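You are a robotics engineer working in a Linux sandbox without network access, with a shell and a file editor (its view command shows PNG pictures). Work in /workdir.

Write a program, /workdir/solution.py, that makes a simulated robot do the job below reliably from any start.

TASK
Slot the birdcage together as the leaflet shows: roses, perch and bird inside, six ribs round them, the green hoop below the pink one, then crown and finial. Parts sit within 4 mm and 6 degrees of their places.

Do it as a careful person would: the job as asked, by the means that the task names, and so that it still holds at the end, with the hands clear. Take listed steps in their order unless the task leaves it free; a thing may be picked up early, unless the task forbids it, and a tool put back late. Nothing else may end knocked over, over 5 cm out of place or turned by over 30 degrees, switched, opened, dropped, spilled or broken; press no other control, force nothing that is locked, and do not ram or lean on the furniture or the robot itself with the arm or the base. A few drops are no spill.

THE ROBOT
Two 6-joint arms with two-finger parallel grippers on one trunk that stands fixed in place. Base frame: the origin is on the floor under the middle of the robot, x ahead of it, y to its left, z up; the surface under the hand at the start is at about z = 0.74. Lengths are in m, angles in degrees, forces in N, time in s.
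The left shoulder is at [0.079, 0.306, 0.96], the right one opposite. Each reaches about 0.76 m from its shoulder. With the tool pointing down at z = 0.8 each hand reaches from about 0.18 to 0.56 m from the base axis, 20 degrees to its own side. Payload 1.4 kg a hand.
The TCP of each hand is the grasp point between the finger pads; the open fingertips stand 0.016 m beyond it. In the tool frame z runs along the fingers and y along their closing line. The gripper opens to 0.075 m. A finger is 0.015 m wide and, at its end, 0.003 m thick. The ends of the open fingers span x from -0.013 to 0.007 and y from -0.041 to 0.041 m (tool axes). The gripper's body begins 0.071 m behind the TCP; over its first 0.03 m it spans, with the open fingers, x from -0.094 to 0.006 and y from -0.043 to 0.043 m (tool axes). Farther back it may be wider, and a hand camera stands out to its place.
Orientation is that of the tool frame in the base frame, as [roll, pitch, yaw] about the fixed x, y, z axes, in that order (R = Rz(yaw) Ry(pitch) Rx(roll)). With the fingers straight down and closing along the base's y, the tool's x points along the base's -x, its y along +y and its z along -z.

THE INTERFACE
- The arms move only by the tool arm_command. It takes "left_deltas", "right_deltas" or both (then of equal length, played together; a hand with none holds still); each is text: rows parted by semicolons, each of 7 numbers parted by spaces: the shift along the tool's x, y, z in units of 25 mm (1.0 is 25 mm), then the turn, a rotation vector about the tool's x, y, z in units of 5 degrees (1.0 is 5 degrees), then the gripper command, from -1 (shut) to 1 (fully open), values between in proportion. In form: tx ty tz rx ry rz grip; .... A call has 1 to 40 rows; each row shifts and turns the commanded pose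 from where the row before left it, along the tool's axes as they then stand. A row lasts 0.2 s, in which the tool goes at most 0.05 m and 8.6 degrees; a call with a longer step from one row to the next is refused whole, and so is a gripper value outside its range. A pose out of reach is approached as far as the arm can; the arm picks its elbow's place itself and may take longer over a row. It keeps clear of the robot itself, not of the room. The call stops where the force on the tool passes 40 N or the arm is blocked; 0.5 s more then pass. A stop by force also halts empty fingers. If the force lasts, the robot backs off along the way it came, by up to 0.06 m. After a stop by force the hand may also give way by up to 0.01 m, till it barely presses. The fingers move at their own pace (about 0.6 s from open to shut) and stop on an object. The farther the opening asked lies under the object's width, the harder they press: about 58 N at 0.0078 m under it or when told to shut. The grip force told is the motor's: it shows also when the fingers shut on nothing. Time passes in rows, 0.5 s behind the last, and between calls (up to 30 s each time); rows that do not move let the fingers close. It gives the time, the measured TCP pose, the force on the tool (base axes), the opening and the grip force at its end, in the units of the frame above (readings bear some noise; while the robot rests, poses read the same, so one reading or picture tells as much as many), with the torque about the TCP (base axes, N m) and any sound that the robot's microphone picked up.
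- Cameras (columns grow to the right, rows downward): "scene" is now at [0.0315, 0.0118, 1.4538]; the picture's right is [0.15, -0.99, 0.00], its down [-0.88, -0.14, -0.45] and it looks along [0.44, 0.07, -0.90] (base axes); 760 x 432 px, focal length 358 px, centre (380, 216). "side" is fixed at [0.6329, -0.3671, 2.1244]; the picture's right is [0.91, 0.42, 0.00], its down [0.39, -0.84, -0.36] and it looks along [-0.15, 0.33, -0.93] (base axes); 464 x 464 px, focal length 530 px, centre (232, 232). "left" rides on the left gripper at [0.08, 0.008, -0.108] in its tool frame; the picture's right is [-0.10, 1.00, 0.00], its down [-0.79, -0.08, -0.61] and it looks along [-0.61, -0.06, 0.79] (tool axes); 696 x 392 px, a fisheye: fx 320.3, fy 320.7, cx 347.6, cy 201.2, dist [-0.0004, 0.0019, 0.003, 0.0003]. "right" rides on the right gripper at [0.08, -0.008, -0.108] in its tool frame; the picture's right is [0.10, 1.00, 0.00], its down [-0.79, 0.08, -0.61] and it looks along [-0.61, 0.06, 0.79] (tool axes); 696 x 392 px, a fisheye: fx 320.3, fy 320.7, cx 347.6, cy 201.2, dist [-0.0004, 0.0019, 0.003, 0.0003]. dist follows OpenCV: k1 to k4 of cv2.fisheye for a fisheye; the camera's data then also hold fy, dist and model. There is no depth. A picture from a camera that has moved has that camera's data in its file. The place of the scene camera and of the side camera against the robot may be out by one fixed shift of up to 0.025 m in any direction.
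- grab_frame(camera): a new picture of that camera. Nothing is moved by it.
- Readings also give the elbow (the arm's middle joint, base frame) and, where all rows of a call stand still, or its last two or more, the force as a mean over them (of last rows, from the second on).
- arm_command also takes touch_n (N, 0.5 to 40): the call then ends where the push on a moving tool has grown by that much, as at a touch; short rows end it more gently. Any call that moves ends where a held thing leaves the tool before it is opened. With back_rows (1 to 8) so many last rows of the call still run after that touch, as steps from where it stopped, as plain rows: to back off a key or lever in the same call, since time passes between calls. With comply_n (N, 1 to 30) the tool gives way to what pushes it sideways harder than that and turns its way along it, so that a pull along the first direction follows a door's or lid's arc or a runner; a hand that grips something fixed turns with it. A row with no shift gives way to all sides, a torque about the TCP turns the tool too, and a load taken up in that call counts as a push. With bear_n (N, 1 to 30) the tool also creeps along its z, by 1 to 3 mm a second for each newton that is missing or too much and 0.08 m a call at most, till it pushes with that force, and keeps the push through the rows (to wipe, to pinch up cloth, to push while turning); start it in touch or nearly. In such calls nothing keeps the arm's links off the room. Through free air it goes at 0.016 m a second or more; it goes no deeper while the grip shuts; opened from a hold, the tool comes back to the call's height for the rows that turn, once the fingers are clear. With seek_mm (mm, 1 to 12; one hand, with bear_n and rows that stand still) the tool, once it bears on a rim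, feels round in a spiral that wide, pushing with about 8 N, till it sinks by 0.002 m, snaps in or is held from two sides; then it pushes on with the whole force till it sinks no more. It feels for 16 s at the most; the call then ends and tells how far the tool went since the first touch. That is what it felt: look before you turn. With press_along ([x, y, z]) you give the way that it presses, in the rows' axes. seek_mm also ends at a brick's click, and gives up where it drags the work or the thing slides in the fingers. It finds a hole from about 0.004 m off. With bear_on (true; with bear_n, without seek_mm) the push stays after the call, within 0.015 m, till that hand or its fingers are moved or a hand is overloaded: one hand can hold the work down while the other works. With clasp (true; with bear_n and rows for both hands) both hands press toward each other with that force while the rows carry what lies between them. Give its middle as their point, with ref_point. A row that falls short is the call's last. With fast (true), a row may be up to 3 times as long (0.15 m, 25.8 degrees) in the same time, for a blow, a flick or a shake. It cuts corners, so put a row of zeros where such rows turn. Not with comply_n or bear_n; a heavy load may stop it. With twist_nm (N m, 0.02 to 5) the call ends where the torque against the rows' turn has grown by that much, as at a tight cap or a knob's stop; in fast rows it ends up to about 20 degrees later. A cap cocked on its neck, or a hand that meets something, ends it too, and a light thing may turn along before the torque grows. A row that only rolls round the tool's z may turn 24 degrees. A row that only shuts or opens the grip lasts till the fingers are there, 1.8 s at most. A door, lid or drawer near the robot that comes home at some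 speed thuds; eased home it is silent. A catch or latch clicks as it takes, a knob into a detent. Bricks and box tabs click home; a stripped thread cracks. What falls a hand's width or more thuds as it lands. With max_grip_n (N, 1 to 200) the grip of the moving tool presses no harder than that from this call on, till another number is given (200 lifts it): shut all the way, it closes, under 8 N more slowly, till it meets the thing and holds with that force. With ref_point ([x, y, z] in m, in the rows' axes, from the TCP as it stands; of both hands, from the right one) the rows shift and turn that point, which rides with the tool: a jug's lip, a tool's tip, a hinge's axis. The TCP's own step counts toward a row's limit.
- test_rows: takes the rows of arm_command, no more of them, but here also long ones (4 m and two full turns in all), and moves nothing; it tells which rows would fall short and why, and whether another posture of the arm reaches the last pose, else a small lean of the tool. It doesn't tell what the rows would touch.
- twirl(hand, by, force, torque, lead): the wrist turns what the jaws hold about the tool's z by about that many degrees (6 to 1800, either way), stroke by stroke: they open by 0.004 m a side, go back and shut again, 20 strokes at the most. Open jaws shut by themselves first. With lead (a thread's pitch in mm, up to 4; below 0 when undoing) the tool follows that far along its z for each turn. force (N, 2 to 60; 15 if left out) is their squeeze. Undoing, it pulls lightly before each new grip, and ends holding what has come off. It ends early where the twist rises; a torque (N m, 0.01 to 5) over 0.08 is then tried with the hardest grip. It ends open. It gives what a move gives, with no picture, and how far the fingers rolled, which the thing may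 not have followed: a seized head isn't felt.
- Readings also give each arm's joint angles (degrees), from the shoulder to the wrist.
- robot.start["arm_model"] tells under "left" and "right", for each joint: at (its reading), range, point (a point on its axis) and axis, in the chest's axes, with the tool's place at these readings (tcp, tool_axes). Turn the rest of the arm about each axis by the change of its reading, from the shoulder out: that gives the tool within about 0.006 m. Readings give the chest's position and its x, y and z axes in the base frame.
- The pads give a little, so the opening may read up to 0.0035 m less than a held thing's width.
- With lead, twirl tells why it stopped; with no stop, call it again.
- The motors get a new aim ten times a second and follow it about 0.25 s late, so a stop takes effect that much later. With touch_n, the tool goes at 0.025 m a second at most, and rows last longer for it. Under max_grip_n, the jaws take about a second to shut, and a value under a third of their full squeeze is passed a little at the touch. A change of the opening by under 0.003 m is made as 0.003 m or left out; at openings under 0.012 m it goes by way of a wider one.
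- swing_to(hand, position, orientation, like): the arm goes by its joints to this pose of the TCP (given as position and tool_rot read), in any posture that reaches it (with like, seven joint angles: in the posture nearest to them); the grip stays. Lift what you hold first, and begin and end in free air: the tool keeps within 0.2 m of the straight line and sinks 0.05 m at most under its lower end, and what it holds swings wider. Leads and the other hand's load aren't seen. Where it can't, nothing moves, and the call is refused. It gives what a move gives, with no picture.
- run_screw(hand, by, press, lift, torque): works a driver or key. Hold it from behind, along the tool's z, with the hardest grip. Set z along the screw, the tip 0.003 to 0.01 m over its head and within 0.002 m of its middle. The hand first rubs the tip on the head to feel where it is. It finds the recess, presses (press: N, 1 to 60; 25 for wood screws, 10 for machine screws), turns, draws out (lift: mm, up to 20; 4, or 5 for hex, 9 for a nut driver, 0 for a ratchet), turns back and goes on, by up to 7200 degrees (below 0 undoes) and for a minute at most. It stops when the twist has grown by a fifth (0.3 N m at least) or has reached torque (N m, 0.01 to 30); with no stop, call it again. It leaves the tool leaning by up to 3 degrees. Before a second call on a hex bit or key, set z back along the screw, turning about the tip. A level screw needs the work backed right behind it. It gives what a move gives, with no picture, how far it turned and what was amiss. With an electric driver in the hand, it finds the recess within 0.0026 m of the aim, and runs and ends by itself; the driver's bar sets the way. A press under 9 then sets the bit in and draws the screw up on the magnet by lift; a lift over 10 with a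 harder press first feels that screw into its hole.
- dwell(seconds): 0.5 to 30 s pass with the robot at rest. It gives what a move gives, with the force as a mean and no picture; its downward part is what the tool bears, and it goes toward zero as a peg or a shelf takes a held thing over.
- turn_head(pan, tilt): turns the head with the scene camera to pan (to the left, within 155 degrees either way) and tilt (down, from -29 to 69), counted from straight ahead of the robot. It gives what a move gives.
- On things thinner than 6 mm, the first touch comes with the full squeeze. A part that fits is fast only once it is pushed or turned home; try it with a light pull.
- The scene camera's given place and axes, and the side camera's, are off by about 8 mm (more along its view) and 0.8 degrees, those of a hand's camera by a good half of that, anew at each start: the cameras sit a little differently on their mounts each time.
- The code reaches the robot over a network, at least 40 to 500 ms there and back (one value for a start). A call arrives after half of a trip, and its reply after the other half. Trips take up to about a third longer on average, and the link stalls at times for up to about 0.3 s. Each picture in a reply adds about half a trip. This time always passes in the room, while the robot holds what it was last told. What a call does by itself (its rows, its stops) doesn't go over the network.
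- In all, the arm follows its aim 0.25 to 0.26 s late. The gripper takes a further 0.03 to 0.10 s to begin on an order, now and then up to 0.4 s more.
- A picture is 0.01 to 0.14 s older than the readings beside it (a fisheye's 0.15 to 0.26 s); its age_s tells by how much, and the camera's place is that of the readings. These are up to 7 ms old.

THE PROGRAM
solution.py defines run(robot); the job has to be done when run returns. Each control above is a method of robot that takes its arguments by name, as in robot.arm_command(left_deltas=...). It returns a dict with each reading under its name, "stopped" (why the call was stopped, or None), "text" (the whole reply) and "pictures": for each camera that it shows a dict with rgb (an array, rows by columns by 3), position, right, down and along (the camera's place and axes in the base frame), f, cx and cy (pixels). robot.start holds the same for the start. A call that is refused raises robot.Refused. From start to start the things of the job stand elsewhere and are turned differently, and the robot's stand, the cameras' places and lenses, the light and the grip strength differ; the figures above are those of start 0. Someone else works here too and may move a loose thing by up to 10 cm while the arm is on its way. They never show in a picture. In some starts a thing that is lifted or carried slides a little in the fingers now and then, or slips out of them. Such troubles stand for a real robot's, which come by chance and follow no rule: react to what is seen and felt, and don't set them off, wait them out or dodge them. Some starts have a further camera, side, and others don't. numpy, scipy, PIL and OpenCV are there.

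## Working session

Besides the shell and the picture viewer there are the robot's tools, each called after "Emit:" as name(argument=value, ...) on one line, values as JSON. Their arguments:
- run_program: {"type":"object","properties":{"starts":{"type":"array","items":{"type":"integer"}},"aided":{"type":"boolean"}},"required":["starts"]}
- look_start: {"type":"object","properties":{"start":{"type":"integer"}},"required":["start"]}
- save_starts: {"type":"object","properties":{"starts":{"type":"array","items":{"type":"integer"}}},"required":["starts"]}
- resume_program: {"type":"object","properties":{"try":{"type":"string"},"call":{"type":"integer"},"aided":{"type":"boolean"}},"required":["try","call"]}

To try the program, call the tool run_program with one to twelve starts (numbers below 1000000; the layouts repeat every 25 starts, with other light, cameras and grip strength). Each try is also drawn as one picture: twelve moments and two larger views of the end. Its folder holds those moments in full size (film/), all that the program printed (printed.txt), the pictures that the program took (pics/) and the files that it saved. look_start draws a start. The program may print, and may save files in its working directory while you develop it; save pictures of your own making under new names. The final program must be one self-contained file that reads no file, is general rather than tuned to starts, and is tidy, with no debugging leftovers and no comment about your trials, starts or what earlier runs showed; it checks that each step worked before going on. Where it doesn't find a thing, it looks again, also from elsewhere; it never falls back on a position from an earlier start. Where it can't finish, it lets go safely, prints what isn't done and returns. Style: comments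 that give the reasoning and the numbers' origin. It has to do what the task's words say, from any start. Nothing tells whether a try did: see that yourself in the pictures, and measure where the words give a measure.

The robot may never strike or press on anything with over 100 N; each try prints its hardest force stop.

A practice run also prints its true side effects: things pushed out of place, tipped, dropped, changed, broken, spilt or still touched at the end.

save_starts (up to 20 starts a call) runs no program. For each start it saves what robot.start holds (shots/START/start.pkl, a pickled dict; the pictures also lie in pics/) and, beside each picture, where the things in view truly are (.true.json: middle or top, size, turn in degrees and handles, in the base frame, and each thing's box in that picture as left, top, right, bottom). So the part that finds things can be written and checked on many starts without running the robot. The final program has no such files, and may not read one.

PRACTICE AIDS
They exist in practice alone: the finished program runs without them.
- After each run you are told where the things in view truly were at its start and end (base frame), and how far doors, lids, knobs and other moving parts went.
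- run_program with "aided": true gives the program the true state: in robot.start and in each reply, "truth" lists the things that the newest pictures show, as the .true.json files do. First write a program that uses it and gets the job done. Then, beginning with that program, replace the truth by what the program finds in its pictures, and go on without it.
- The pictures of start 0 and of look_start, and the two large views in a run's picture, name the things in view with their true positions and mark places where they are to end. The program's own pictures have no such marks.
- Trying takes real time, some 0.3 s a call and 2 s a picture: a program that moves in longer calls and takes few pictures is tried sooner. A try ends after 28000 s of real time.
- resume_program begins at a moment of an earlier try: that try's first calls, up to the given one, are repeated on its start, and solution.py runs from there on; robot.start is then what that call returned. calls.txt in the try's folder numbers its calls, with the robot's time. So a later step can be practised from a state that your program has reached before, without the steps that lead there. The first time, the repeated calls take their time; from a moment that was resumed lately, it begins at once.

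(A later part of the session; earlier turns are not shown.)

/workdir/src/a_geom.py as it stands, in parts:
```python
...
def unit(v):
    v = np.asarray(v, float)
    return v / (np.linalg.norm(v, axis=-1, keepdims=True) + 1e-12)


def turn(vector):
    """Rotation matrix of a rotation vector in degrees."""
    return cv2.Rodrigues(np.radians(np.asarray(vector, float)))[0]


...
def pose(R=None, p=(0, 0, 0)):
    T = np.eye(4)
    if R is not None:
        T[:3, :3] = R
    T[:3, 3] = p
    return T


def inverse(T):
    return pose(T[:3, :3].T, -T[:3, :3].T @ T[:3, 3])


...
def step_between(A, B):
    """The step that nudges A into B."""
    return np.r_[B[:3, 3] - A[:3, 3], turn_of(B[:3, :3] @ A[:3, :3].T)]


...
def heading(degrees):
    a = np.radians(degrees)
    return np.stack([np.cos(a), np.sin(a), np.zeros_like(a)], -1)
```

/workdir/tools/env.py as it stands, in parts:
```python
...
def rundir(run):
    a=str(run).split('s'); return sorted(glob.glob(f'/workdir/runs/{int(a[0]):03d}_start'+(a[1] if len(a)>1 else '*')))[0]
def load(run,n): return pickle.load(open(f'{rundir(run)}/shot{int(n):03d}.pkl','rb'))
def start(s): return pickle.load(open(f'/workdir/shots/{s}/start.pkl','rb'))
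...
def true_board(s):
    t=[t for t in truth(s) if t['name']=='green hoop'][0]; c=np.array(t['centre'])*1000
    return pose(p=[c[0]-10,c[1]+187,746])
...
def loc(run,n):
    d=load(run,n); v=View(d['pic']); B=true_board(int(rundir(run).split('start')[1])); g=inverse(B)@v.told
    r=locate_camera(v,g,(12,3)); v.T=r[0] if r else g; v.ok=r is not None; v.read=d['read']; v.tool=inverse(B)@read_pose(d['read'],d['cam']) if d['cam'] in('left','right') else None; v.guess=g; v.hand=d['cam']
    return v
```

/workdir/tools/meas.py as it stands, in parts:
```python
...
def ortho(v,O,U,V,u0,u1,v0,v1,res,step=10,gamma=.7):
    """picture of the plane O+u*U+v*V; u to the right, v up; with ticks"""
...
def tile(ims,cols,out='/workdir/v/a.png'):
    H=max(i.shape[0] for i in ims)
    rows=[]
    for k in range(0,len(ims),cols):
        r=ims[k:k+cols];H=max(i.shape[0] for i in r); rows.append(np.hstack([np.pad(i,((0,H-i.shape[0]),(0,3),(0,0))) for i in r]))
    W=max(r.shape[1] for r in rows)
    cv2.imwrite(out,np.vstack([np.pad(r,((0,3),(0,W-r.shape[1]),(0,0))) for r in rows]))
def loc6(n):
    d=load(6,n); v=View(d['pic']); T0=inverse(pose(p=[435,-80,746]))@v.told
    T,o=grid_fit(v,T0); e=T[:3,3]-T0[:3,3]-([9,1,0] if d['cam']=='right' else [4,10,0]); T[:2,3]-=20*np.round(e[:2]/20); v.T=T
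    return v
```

View /workdir/v/a.png

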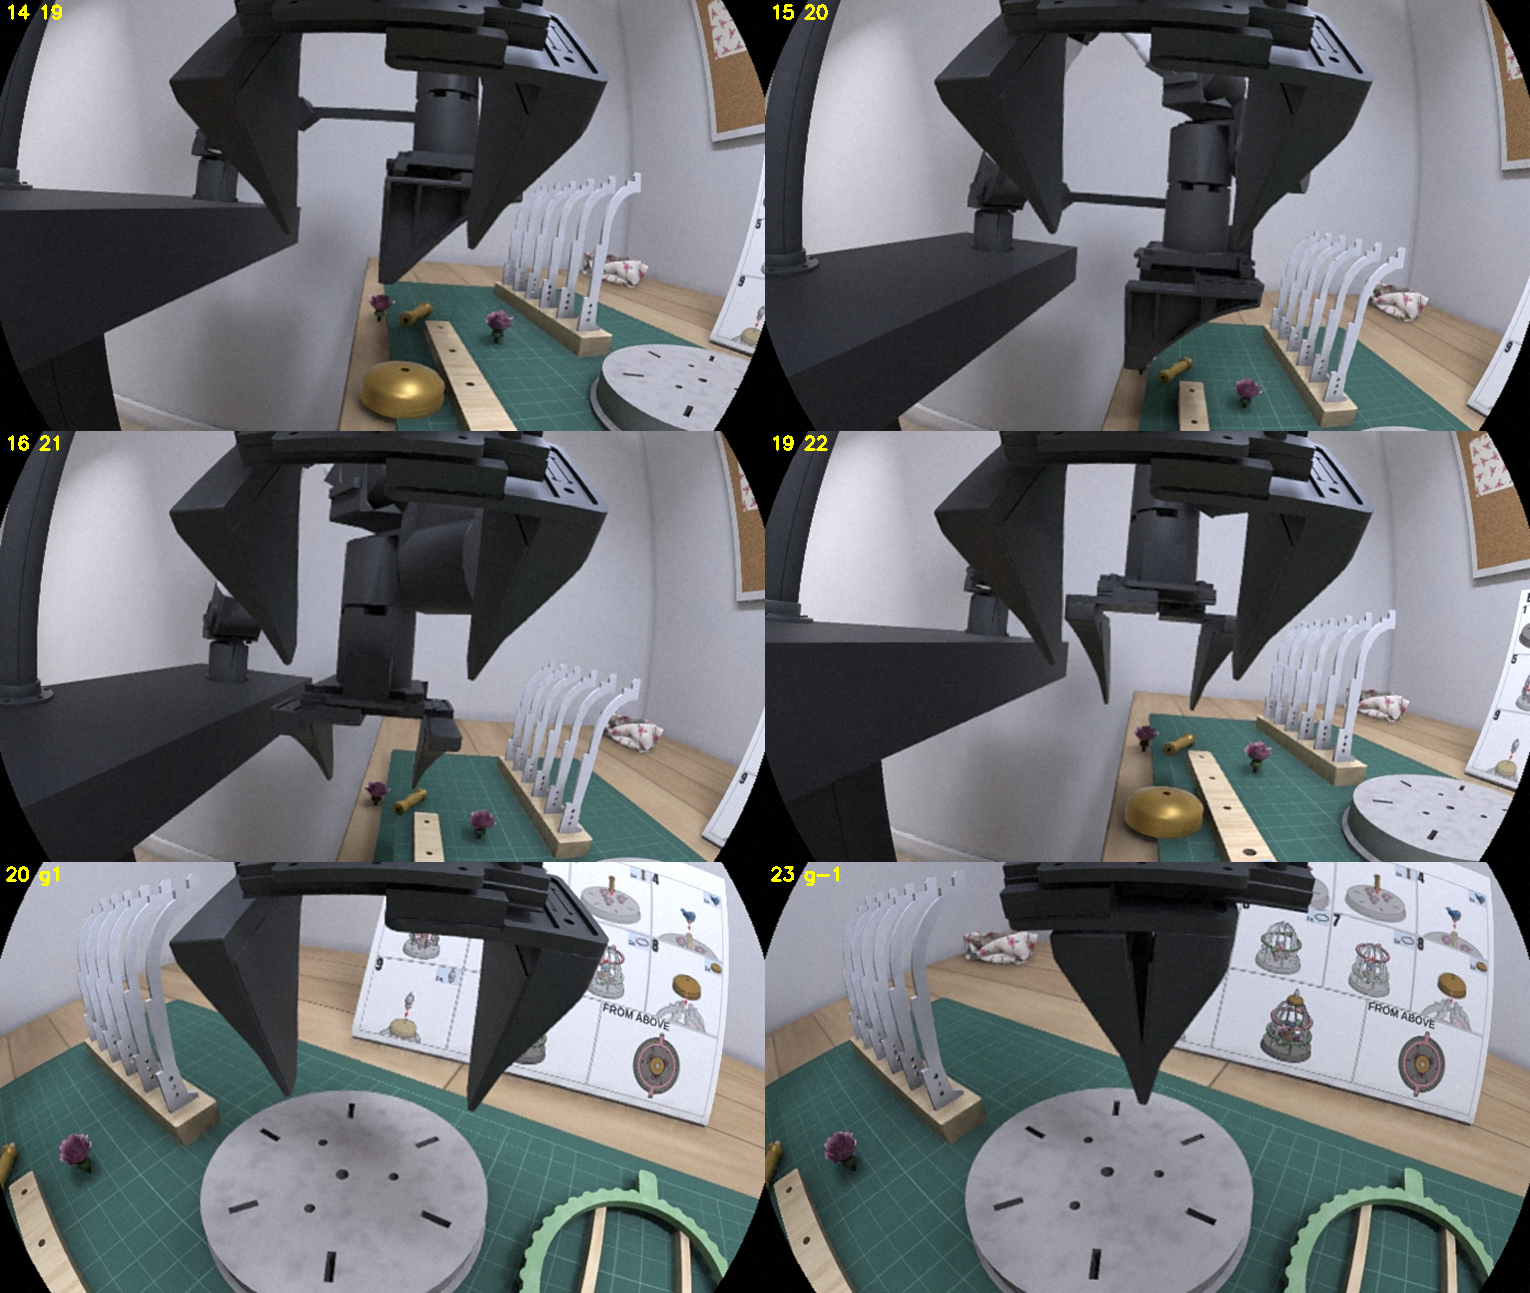

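```bash
cd /workdir; cat > tools/t7.py <<'E'
exec(open('/workdir/tools/env.py').read())
def intool(own,other):
    a=loc('7s4',own);b=loc('7s4',other); T=a.T@inverse(a.guess)@a.tool; print(a.ok,b.ok); b.T=inverse(T)@b.T; print(b.T[:3,3]); return b
ims=[ortho(intool(13,14),[0,-38,0],-X,-Z,-150,120,-30,200,.4,20,.5),ortho(intool(13,15),[0,0,0],-X,-Z,-150,120,-30,300,.5,20,.5),
ortho(intool(17,19),[0,0,0],Y,-Z,-100,100,-30,200,.4,20,.5),ortho(intool(17,16),[-44,0,0],Y,-Z,-130,130,-30,330,.55,20,.5),ortho(intool(13,15),[0,-38,0],-X,-Z,-30,120,-30,110,.3,10,.5)]
tile(ims[:2],2);tile([cv2.imread('/workdir/v/a.png')],1); a=cv2.imread('/workdir/v/a.png');tile(ims[2:],3);tile([a,cv2.imread('/workdir/v/a.png')],1)
E
python3 tools/t7.py
```

```text
True True
[   4.91 -299.32  -39.07]
True True
[ -29.4  -302.7  -122.03]
True True
[-324.16   -8.53  -40.93]
True True
[-309.89   27.01 -120.39]
True True
[ -29.4  -302.7  -122.03]
```

View /workdir/v/a.png

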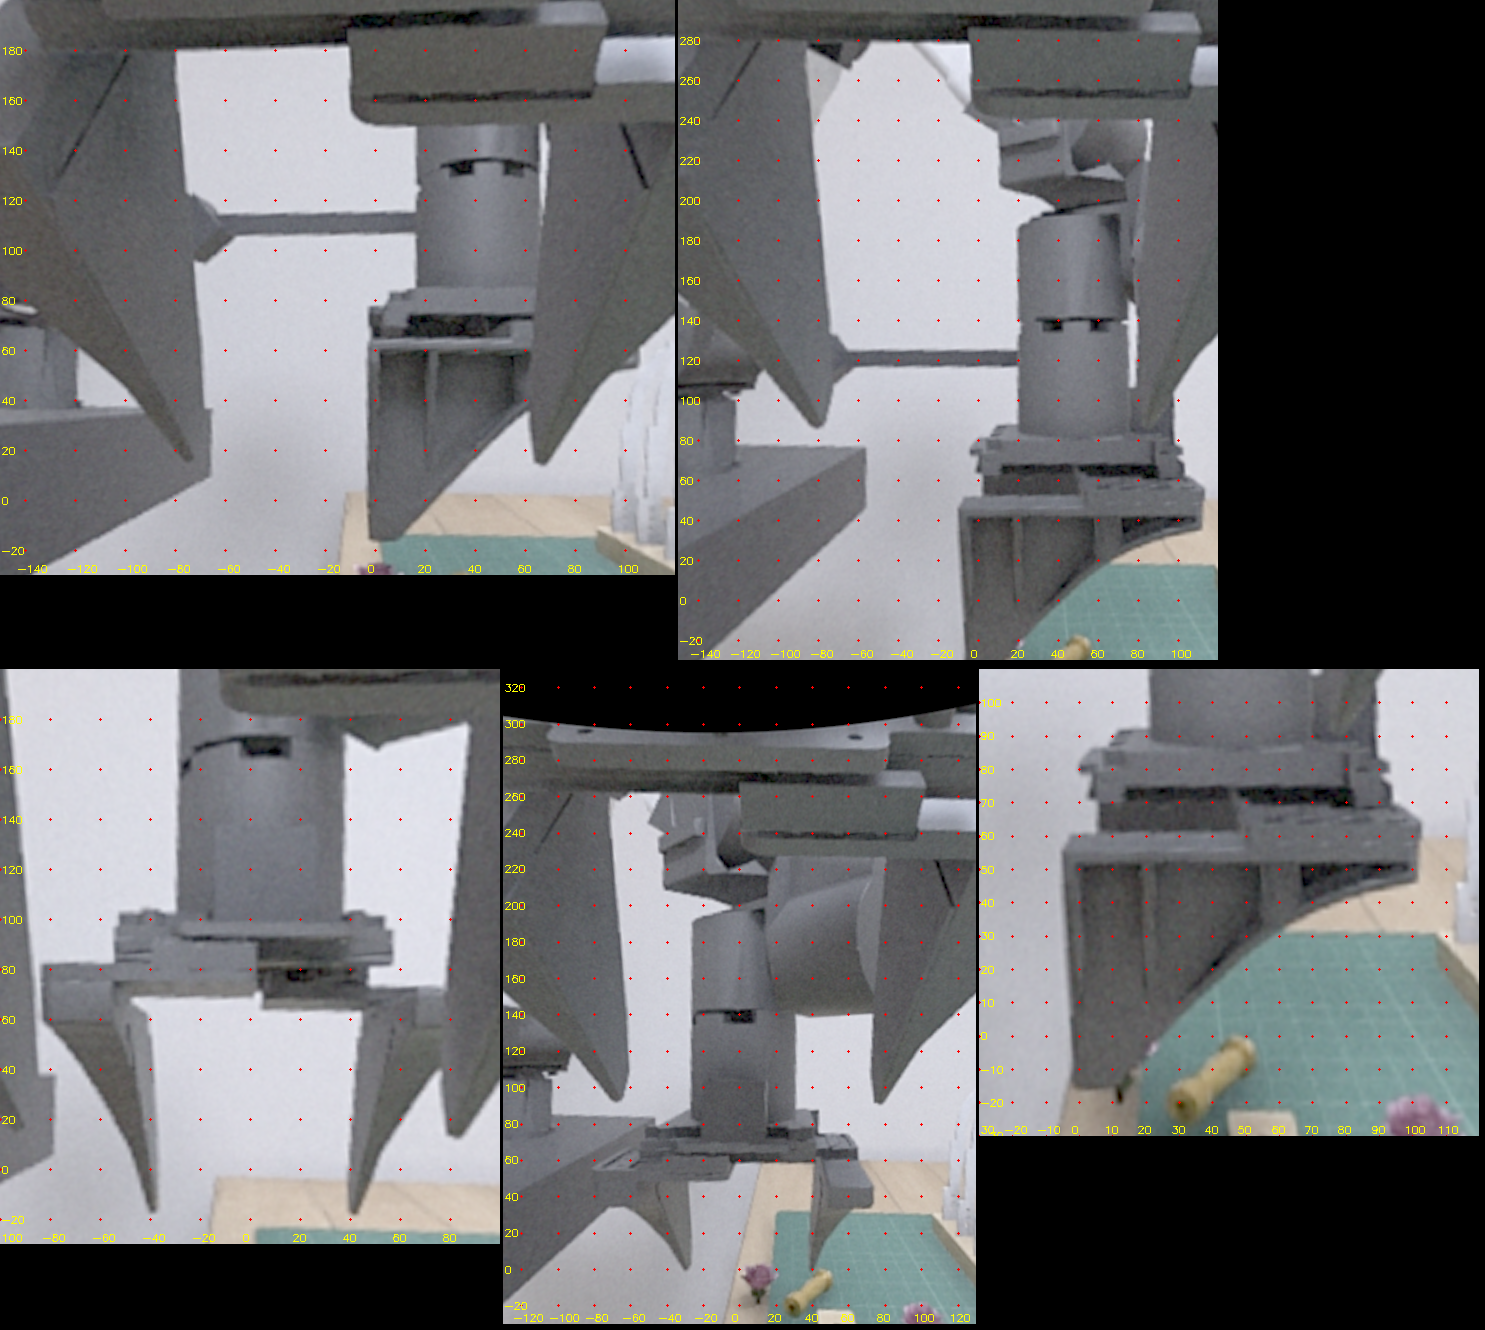

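```bash
cd /workdir
cat > tools/t8.py <<'E'
exec(open('/workdir/tools/env.py').read())
def cyl(v,c,zs,res=.09,half=32):
    """upright thing at c: picture on the vertical plane through it facing the camera"""
    d=unit((np.array([c[0],c[1],0])-v.T[:3,3])*[1,1,0]); print(v.ok,'elev',np.degrees(np.arctan2(v.T[2,3]-np.mean(zs),np.hypot(*(v.T[:2,3]-c[:2])))),'dist',np.linalg.norm(v.T[:2,3]-c[:2]))
    return ortho(v,[c[0],c[1],0],np.cross(d,Z),Z,-half,half,zs[0],zs[1],res,5,.6)
b=np.array([535,-30,0])
ims=[cyl(loc('7s4',1),np.array([391,-338,0])-b,(-5,45),half=15),cyl(loc('7s29',3),np.array([306,-158,0])-b,(-12,38),half=20),cyl(loc('7s4',14),np.array([325,32,0])-b,(-12,38)),
ortho(loc('7s4',12),np.array([355,206,9])-b,heading(-122),heading(-32),-36,36,-16,16,.09,5,.6),
ortho(loc('7s4',4),np.array([370,-90,0])-b,heading(-70),Z,-32,32,5,52,.09,5,.6),
ortho(loc('7s4',5),np.array([370,-90,32])-b,heading(-70),heading(20),-32,32,-18,18,.09,5,.6),
ortho(loc6(18) if 0 else loc(6,18),np.array([216-435,-263+80,6]),heading(8),heading(98),-36,36,-16,16,.09,5,.6)]
tile(ims[:3],3);a=cv2.imread('/workdir/v/a.png');tile([ims[3],ims[5],ims[6],ims[4]],2);tile([a,cv2.imread('/workdir/v/a.png')],1)
E
python3 tools/t8.py
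```

```text
True elev 26.421181255899207 dist 163.03137687287546
True elev 33.12328669473269 dist 143.7047733200896
True elev 27.855241890287463 dist 215.76698077474924
```

View /workdir/v/a.png

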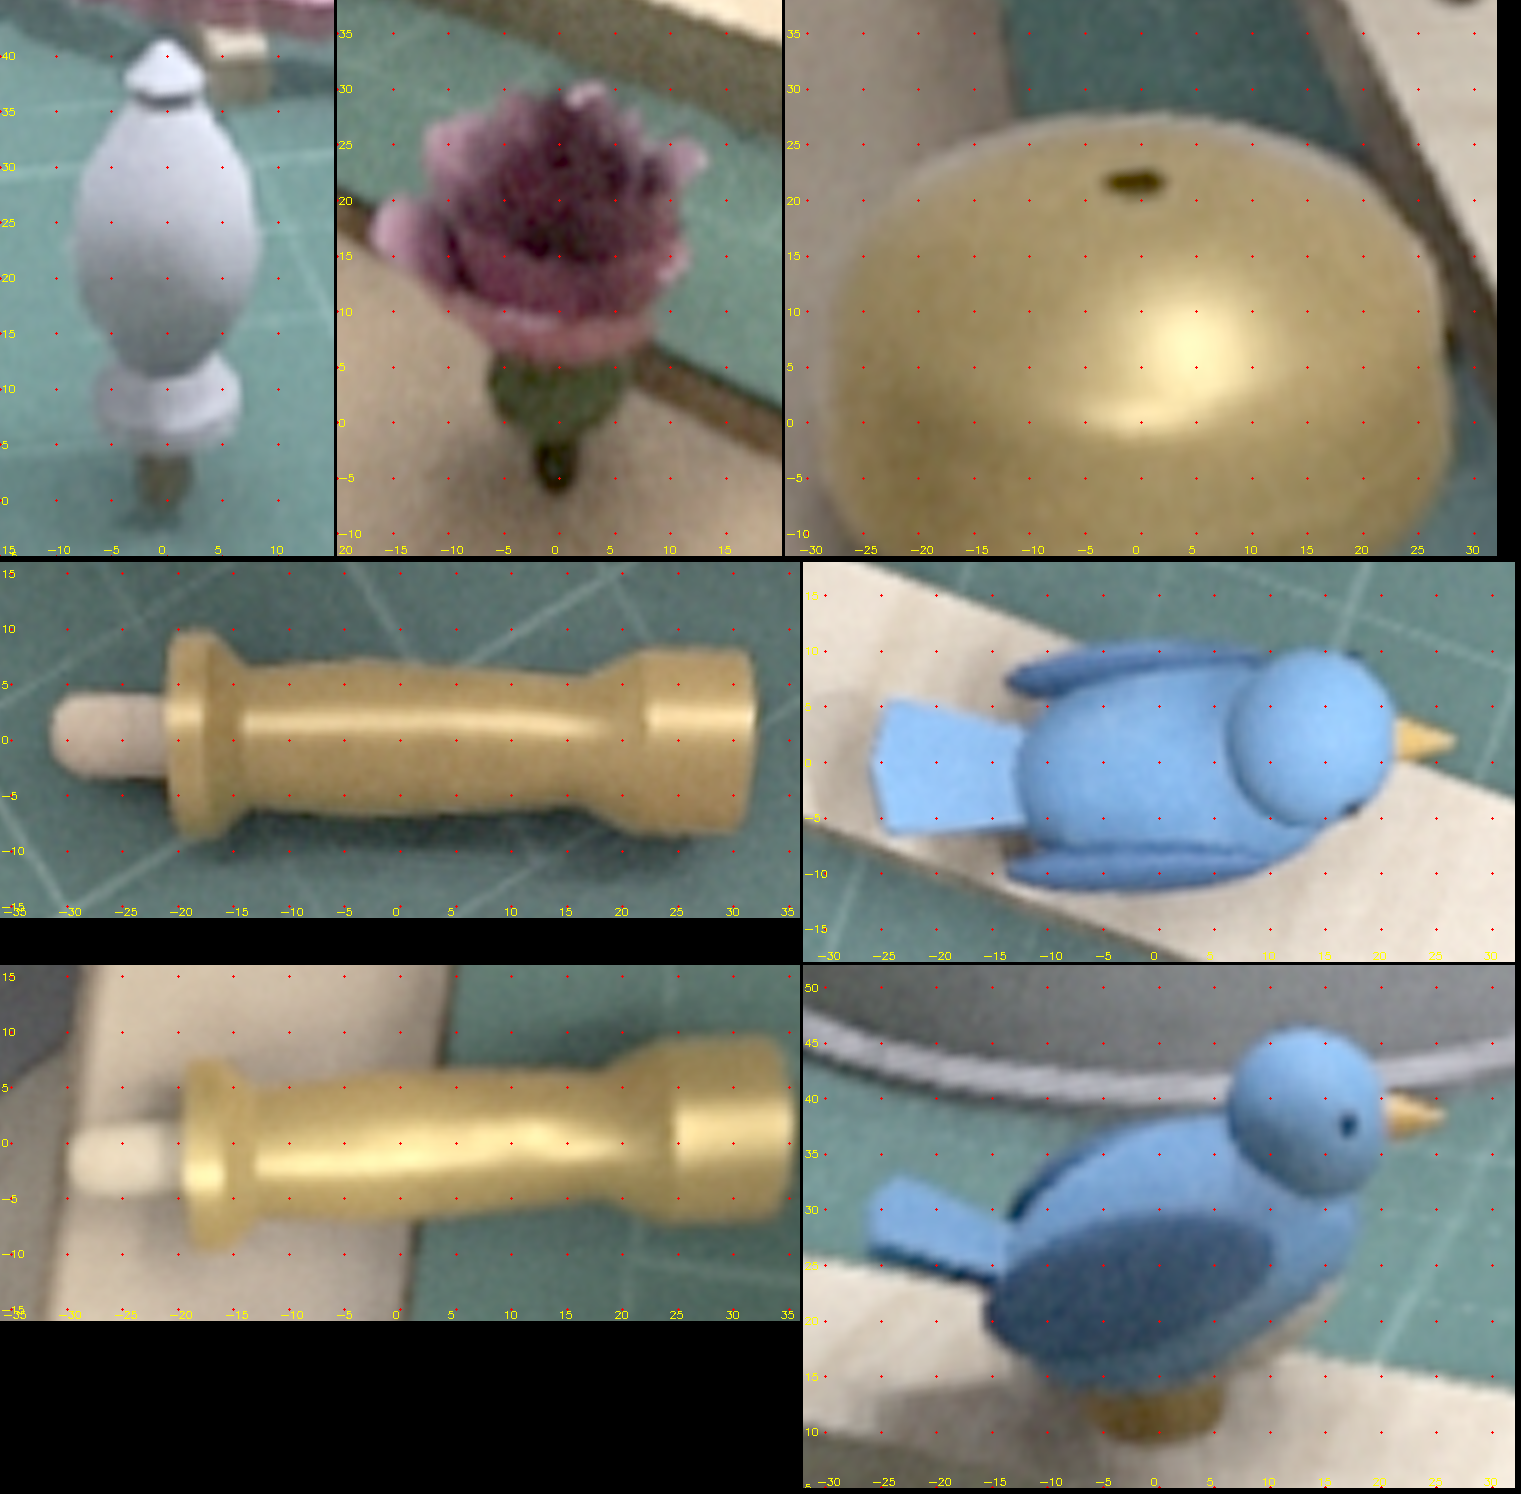

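```bash
cd /workdir
cat > tools/t9.py <<'E'
exec(open('/workdir/tools/env.py').read())
ims=[]
for r,n in(('7s4',8),('7s4',10),('7s4',11),('7s29',11),('7s29',9)):
    v=loc(r,n);print(v.ok,v.T[:3,3]); ims.append(ortho(v,[0,143,0],X,Z,-36,40,12,192,.17,10,.8))
tile(ims[:4],4)
E
python3 tools/t9.py
```

```text
True [-79.92 -85.85 118.01]
True [ 40.61 -70.13 137.5 ]
True [-145.92  -33.59  124.71]
True [-145.1   -30.46  128.11]
True [-61.28 -70.18 146.82]
```

View /workdir/v/a.png

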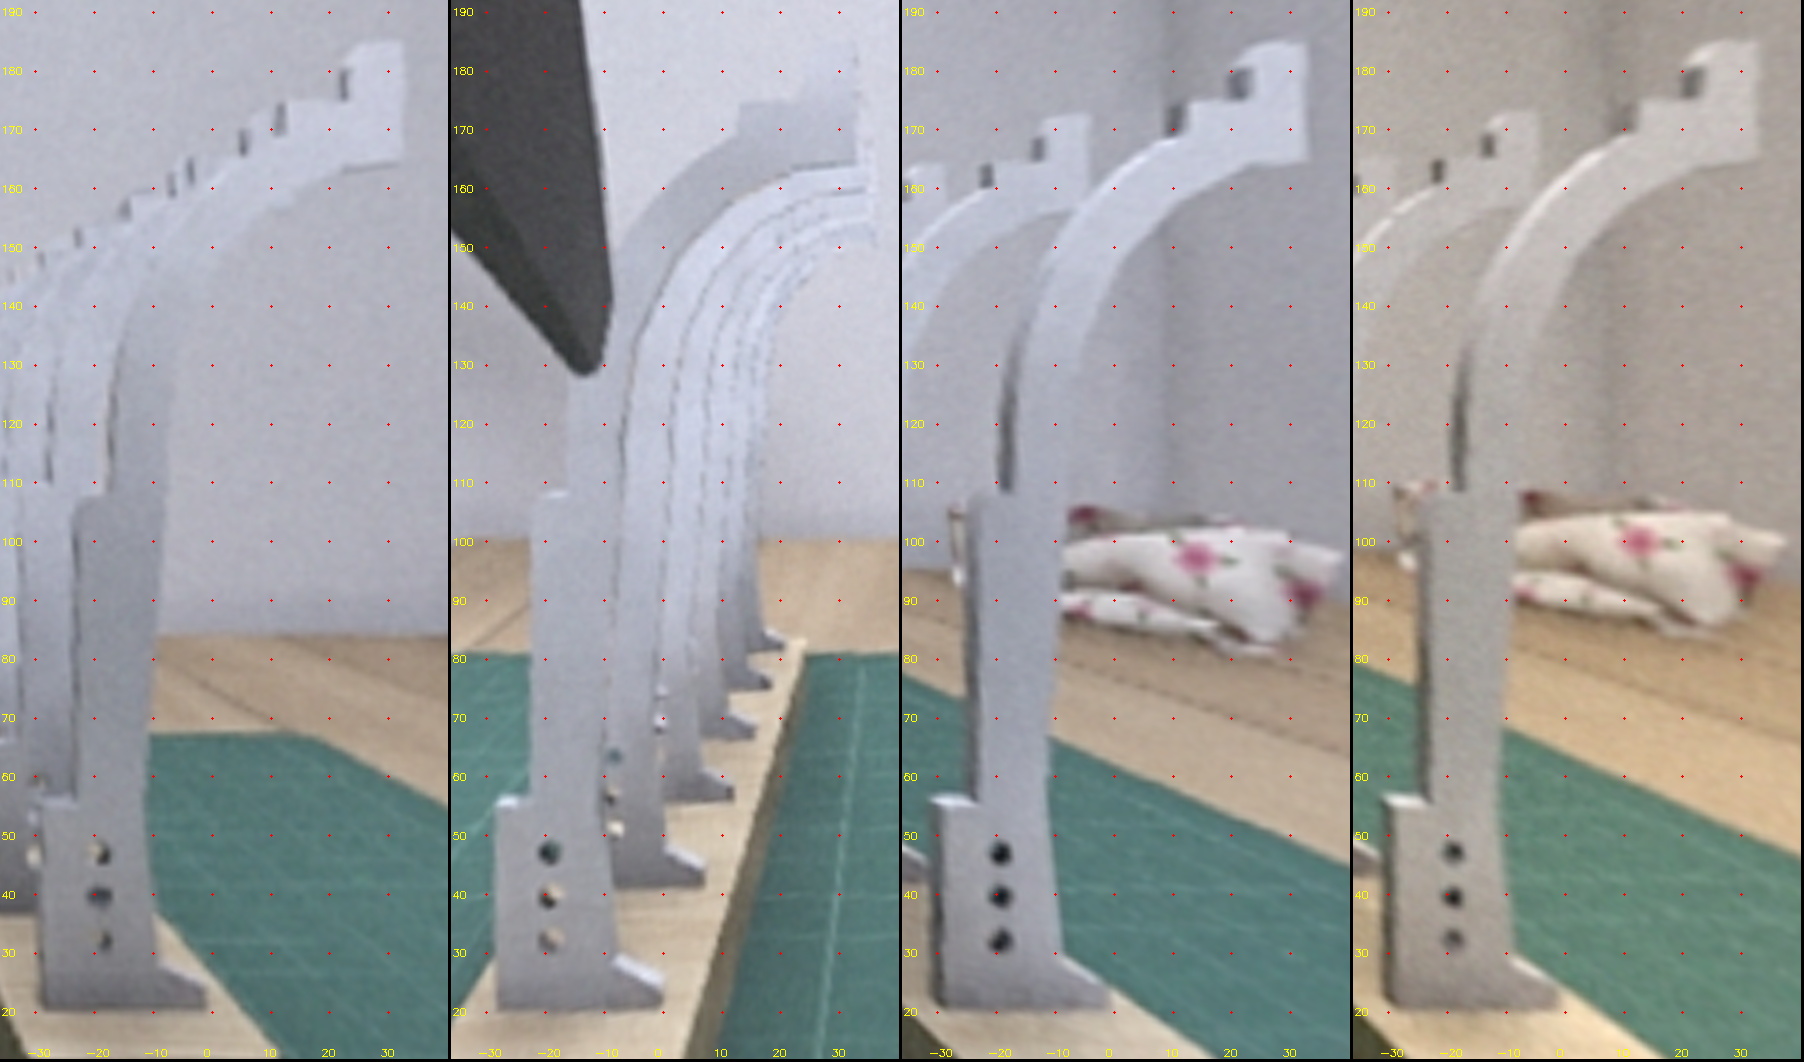

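```bash
cd /workdir
cat > src/d_arm.py <<'E'


# ----------------------------------------------------------------------------------------------
# The arms. Link lengths are those of robot.start["arm_model"]; poses here are in the base frame.
# Joints: azimuth, shoulder, elbow, wrist pitch, wrist yaw, roll.
# ----------------------------------------------------------------------------------------------

HANDS = ("left", "right")
OTHER = {"left": "right", "right": "left"}
SHOULDER = {"left": np.array([60.0, 300, 960]), "right": np.array([60.0, -300, 960])}
SHOULDER_OUT, UPPER_ARM, WRIST_LINK = 20, 264, 74
FOREARM, FOREARM_BEND = np.hypot(245, 60), np.arctan2(60, 245)
WRIST_TO_TCP = np.array([44, 0, 166.3])
JOINT_LOW = np.array([-140, -88, 14, -88, -88, -118.0])   # an elbow under 14 degrees is past stretched
JOINT_HIGH = np.array([140, 118, 175, 88, 88, 118.0])


def about(axis, radians):
    """Rotation matrices about one coordinate axis, for an array of angles."""
    c, s = np.cos(radians), np.sin(radians)
    i, j = (axis + 1) % 3, (axis + 2) % 3
    R = np.zeros(np.shape(radians) + (3, 3))
    R[..., axis, axis], R[..., i, i], R[..., j, j], R[..., j, i], R[..., i, j] = 1, c, c, s, -s
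    return R


def joints_for(hand, T):
    """Joint angles for an array of tool poses, and how many degrees each stays clear of the limits."""
    R, wrist = T[..., :3, :3], T[..., :3, 3] - T[..., :3, :3] @ WRIST_TO_TCP - SHOULDER[hand]
    azimuth = np.arctan2(wrist[..., 1], wrist[..., 0])
    R = about(2, -azimuth) @ R
    yaw, pitch = np.arcsin(np.clip(R[..., 1, 2], -1, 1)), np.arctan2(-R[..., 2, 2], R[..., 0, 2])
    out = np.hypot(wrist[..., 0], wrist[..., 1]) - SHOULDER_OUT - WRIST_LINK * np.cos(pitch)
    up = wrist[..., 2] + WRIST_LINK * np.sin(pitch)
    span = np.hypot(out, up)
    inner = np.arccos(np.clip((UPPER_ARM ** 2 + FOREARM ** 2 - span ** 2) / (2 * UPPER_ARM * FOREARM), -1, 1))
    shoulder = np.arctan2(out, up) - np.arctan2(FOREARM * np.sin(inner), UPPER_ARM - FOREARM * np.cos(inner))
    elbow = np.pi - inner + FOREARM_BEND
    rest = about(1, -np.pi / 2) @ about(2, -yaw) @ about(1, -pitch) @ R
    q = np.degrees(np.stack([azimuth, shoulder, elbow, pitch - shoulder - elbow + np.pi / 2, yaw,
                             np.arctan2(rest[..., 1, 0], rest[..., 0, 0])], -1))
    room = np.minimum(q - JOINT_LOW, JOINT_HIGH - q)
    room[..., 2] -= 15 * (q[..., 2] < 60)                 # near full stretch a few mm cost many degrees
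    return q, room.min(-1)


def chain(hand, joints):
    """A point on each joint's axis, the axes, and the tool's pose."""
    q = np.radians(joints)
    plane = about(2, q[0])
    slope, pitch = q[1] + q[2] - np.pi / 2 - FOREARM_BEND, q[1] + q[2] + q[3] - np.pi / 2
    links = np.array([[0, 0, 0], [SHOULDER_OUT, 0, 0], UPPER_ARM * np.array([np.sin(q[1]), 0, np.cos(q[1])]),
                      FOREARM * np.array([np.cos(slope), 0, -np.sin(slope)]),
                      WRIST_LINK * np.array([np.cos(pitch), 0, -np.sin(pitch)]), [0, 0, 0]])
    points = SHOULDER[hand] + np.cumsum(links, 0) @ plane.T
    wrist = plane @ about(1, pitch)
    R = wrist @ about(2, q[4]) @ about(1, np.pi / 2) @ about(2, q[5])
    axes = np.array([Z, plane[:, 1], plane[:, 1], plane[:, 1], wrist[:, 2], R[:, 2]])
    return points, axes, pose(R, points[5] + R @ WRIST_TO_TCP)


def tool_turn(towards, tilt, roll=0.0):
    """The tool leaning from straight down towards a heading, its camera behind and below when roll is 0."""
    return turn(Z * towards) @ turn(-Y * tilt) @ turn(Y * 180) @ turn(Z * roll)
E
cat > tools/t10.py <<'E'
exec(open('/workdir/tools/env.py').read())
from scipy.optimize import least_squares
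for run,N in(('6',21),('7s4',27),('7s29',27)):
  B=true_board(int(rundir(run).split('start')[1])); D=[]
  for n in range(1,N+1):
    if load(run,n)['cam']=='scene' or (run=='6' and n>=19) : continue
    v=loc(run,n)
    if v.ok: D.append((n,v.hand,B@v.tool,B@v.T,inverse(v.tool)@v.guess))
  for h in HANDS:
    d=[x for x in D if x[1]==h]
    if len(d)<6: continue
    rows=[];ys=[]
    for n,_,Tt,Tc,M in d:
        q,_=joints_for(h,Tt); P,A,T=chain(h,q); assert np.abs(T-Tt).max()<1e-6
        C=Tt@M; c=C[:3,3]; J=np.c_[np.radians(np.cross(A,c-P)),A].T
        g=np.cross(np.array([P[2],P[3],Tt[:3,3]-Tt[:3,:3]@[44,0,100]])[None]-P[:,None],-Z)  # lever
        mass=np.array([[0,0,0],[1.5,1,1],[0,1,1],[0,0,1],[0,0,1],[0,0,.3]])
        tau=(np.einsum('jmk,jk->jm',g,A)*mass).sum(1); tau=tau/np.array([1,1000,500,150,150,20])
        Mo=np.zeros((6,6)); Mo[:3,:3]=Mo[3:,3:]=Tt[:3,:3]
        Bo=np.eye(6); Bo[:3,3:]=np.radians(np.cross(np.eye(3),c-B[:3,3])).T
        rows.append((J,J*tau,Mo,Bo,J*np.radians(q-[0,30,90,30,0,0]))); ys.append(step_between(C,Tc))
    y=np.concatenate(ys); w=np.tile([1/.5]*3+[1/.1]*3,len(d))
    for name,use in(('off+mount',(0,2)),('+grav',(0,1,2)),('+base',(0,1,2,3)),('+gain',(0,1,2,3,4))):
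        sd=np.concatenate([[[3]*6,[1]*6,[5]*3+[.5]*3,[5]*3+[1]*3,[1]*6][k] for k in use])
        A=np.vstack([np.hstack([r[k] for k in use]) for r in rows])
        x=np.linalg.solve((A.T*w*w)@A+np.diag(1/sd**2.),(A.T*w*w)@y); r=(y-A@x).reshape(-1,6)
        print(run,h,len(d),name,'rms',r.std(0),'x',x.round(1))
E
python3 tools/t10.py
```

```text
6 right 16 off+mount rms [1.22 1.66 1.32 0.28 0.28 0.15] x [-0.5  1.1 -1.3  1.2 -0.3 -1.6 -8.5  4.2  3.4 -0.7 -0.1 -0.2]
6 right 16 +grav rms [1.24 1.66 1.33 0.27 0.17 0.15] x [-0.5  1.  -1.4  1.3 -0.2 -1.6  0.   0.1 -0.1  0.7  1.8 -0.  -8.5  4.2  4.3 -0.6 -0.3 -0.2]
6 right 16 +base rms [0.83 0.83 0.91 0.14 0.08 0.13] x [-0.4  0.2 -0.1  1.4 -0.  -1.4  0.   0.4 -0.   0.7  1.4  0.  -8.1  0.6  3.1 -0.4 -0.4 -0.1  8.   3.7  1.8  0.  -0.8  0.2]
6 right 16 +gain rms [0.85 0.81 0.83 0.13 0.09 0.13] x [-0.4 -0.9  0.4  1.6  0.1 -1.4  0.   1.4 -0.6  0.4  0.5 -0.  -8.5  0.4  2.7 -0.3 -0.4 -0.1  8.2  3.9  0.4  0.  -0.8  0.2  0.  -0.8 -0.2 -0.3 -0.4  0. ]
7s4 left 7 off+mount rms [0.26 0.88 0.24 0.2  0.13 0.23] x [-0.1 -0.5  2.1 -2.8 -0.2  0.3  3.3 -3.1 -7.7 -0.3  0.2  0.1]
7s4 left 7 +grav rms [0.32 0.86 0.09 0.11 0.05 0.23] x [-0.1 -0.9  1.2 -2.4 -0.1  0.3  0.   0.1  0.7  0.4 -0.  -0.   3.4 -3.2 -4.9 -0.2  0.1  0.1]
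7s4 left 7 +base rms [0.12 0.27 0.21 0.03 0.02 0.08] x [ 0.2 -0.7 -1.1  0.4 -0.9  0.3  0.   0.8 -0.   0.1  0.  -0.   4.1 -2.3  0.9 -0.3  0.1  0.1 -3.2  2.4  2.   0.3 -0.9 -0. ]
7s4 left 7 +gain rms [0.11 0.25 0.19 0.02 0.02 0.02] x [ 0.5 -0.5 -0.6  0.1 -0.8  0.4  0.   0.3  0.   0.1 -0.  -0.   4.6 -2.4 -0.3 -0.3  0.1  0.1 -1.4  1.1  1.3  0.2 -0.9  0.   0.6  0.4 -0.  -0.1  0.  -0.2]
7s4 right 18 off+mount rms [0.82 1.26 1.56 0.17 0.17 0.17] x [-0.3 -0.1  0.6 -0.6  0.4 -0.9  3.2 -0.9 -1.4 -0.3 -0.1 -0.1]
7s4 right 18 +grav rms [0.74 1.24 1.12 0.18 0.14 0.15] x [-0.3 -1.   0.9 -0.4  0.4 -1.   0.   0.6 -0.4  0.6  1.4 -0.   3.5 -1.1  0.4 -0.3 -0.3 -0. ]
7s4 right 18 +base rms [0.67 1.17 1.05 0.09 0.11 0.11] x [-0.4  0.3  0.7 -0.5  0.9 -0.8  0.   0.4 -0.2  0.4  1.7 -0.   3.7 -1.1  0.9 -0.1 -0.4 -0.   1.9  0.4  8.9 -0.  -0.9  0.2]
7s4 right 18 +gain rms [0.56 1.13 0.96 0.09 0.1  0.1 ] x [-0.3  0.4 -0.8 -0.6  0.9 -0.8  0.   0.7  0.6  0.9  0.8 -0.   4.9 -1.1  0.9 -0.1 -0.  -0.   0.8 -0.2  9.3  0.  -0.9  0.2 -0.3  0.3  0.7  0.5  0.  -0.2]
7s29 left 7 off+mount rms [0.34 0.67 0.25 0.22 0.12 0.28] x [  0.   -0.6   2.4  -3.1  -0.1   0.8   0.5  -1.3 -11.1   0.2  -0.7   0.1]
7s29 left 7 +grav rms [0.2  0.72 0.09 0.13 0.06 0.28] x [ 0.  -0.8  1.4 -2.7  0.   0.8  0.  -0.   0.9  0.4 -0.1 -0.   0.8 -1.5 -8.2  0.3 -0.8  0.1]
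7s29 left 7 +base rms [0.2  0.36 0.2  0.07 0.05 0.07] x [ 0.3 -0.4 -1.3  0.5 -0.9  0.5  0.   0.8 -0.   0.1 -0.  -0.   1.5 -0.8 -1.2  0.2 -0.9  0.  -3.4  3.1  3.9  0.3 -1.2 -0.2]
7s29 left 7 +gain rms [0.19 0.32 0.19 0.06 0.05 0.02] x [ 0.7 -0.3 -0.8  0.2 -0.8  0.6  0.   0.4  0.   0.1 -0.  -0.   2.  -0.9 -2.4  0.2 -0.9  0.  -1.6  1.9  3.1  0.2 -1.1 -0.2  0.6  0.3 -0.  -0.1  0.1 -0.2]
7s29 right 18 off+mount rms [1.12 1.41 1.77 0.25 0.17 0.18] x [-0.3 -0.1  0.6 -0.6  0.2 -0.8 -0.4  0.8  0.3 -0.4 -0.6  0. ]
7s29 right 18 +grav rms [0.96 1.42 1.33 0.26 0.13 0.15] x [-0.3 -1.1  0.9 -0.3  0.3 -0.8  0.   0.7 -0.4  0.6  1.7 -0.  -0.2  0.5  2.2 -0.4 -0.9 -0. ]
7s29 right 18 +base rms [0.84 1.31 1.18 0.19 0.11 0.11] x [-0.5  0.3  0.7 -0.1  1.  -0.5  0.   0.6 -0.5  0.3  2.  -0.  -1.1 -0.1  1.5 -0.1 -0.9 -0.   1.7  0.1  7.6 -0.  -1.1  0.2]
7s29 right 18 +gain rms [0.69 1.38 0.94 0.18 0.09 0.11] x [-0.4  0.2 -1.3  0.   1.  -0.5  0.   1.   0.5  0.8  1.3 -0.  -0.  -0.   1.7 -0.  -0.6 -0.   0.4 -0.6  7.8  0.  -1.1  0.2 -0.3  0.3  0.8  0.6  0.1 -0.2]
```

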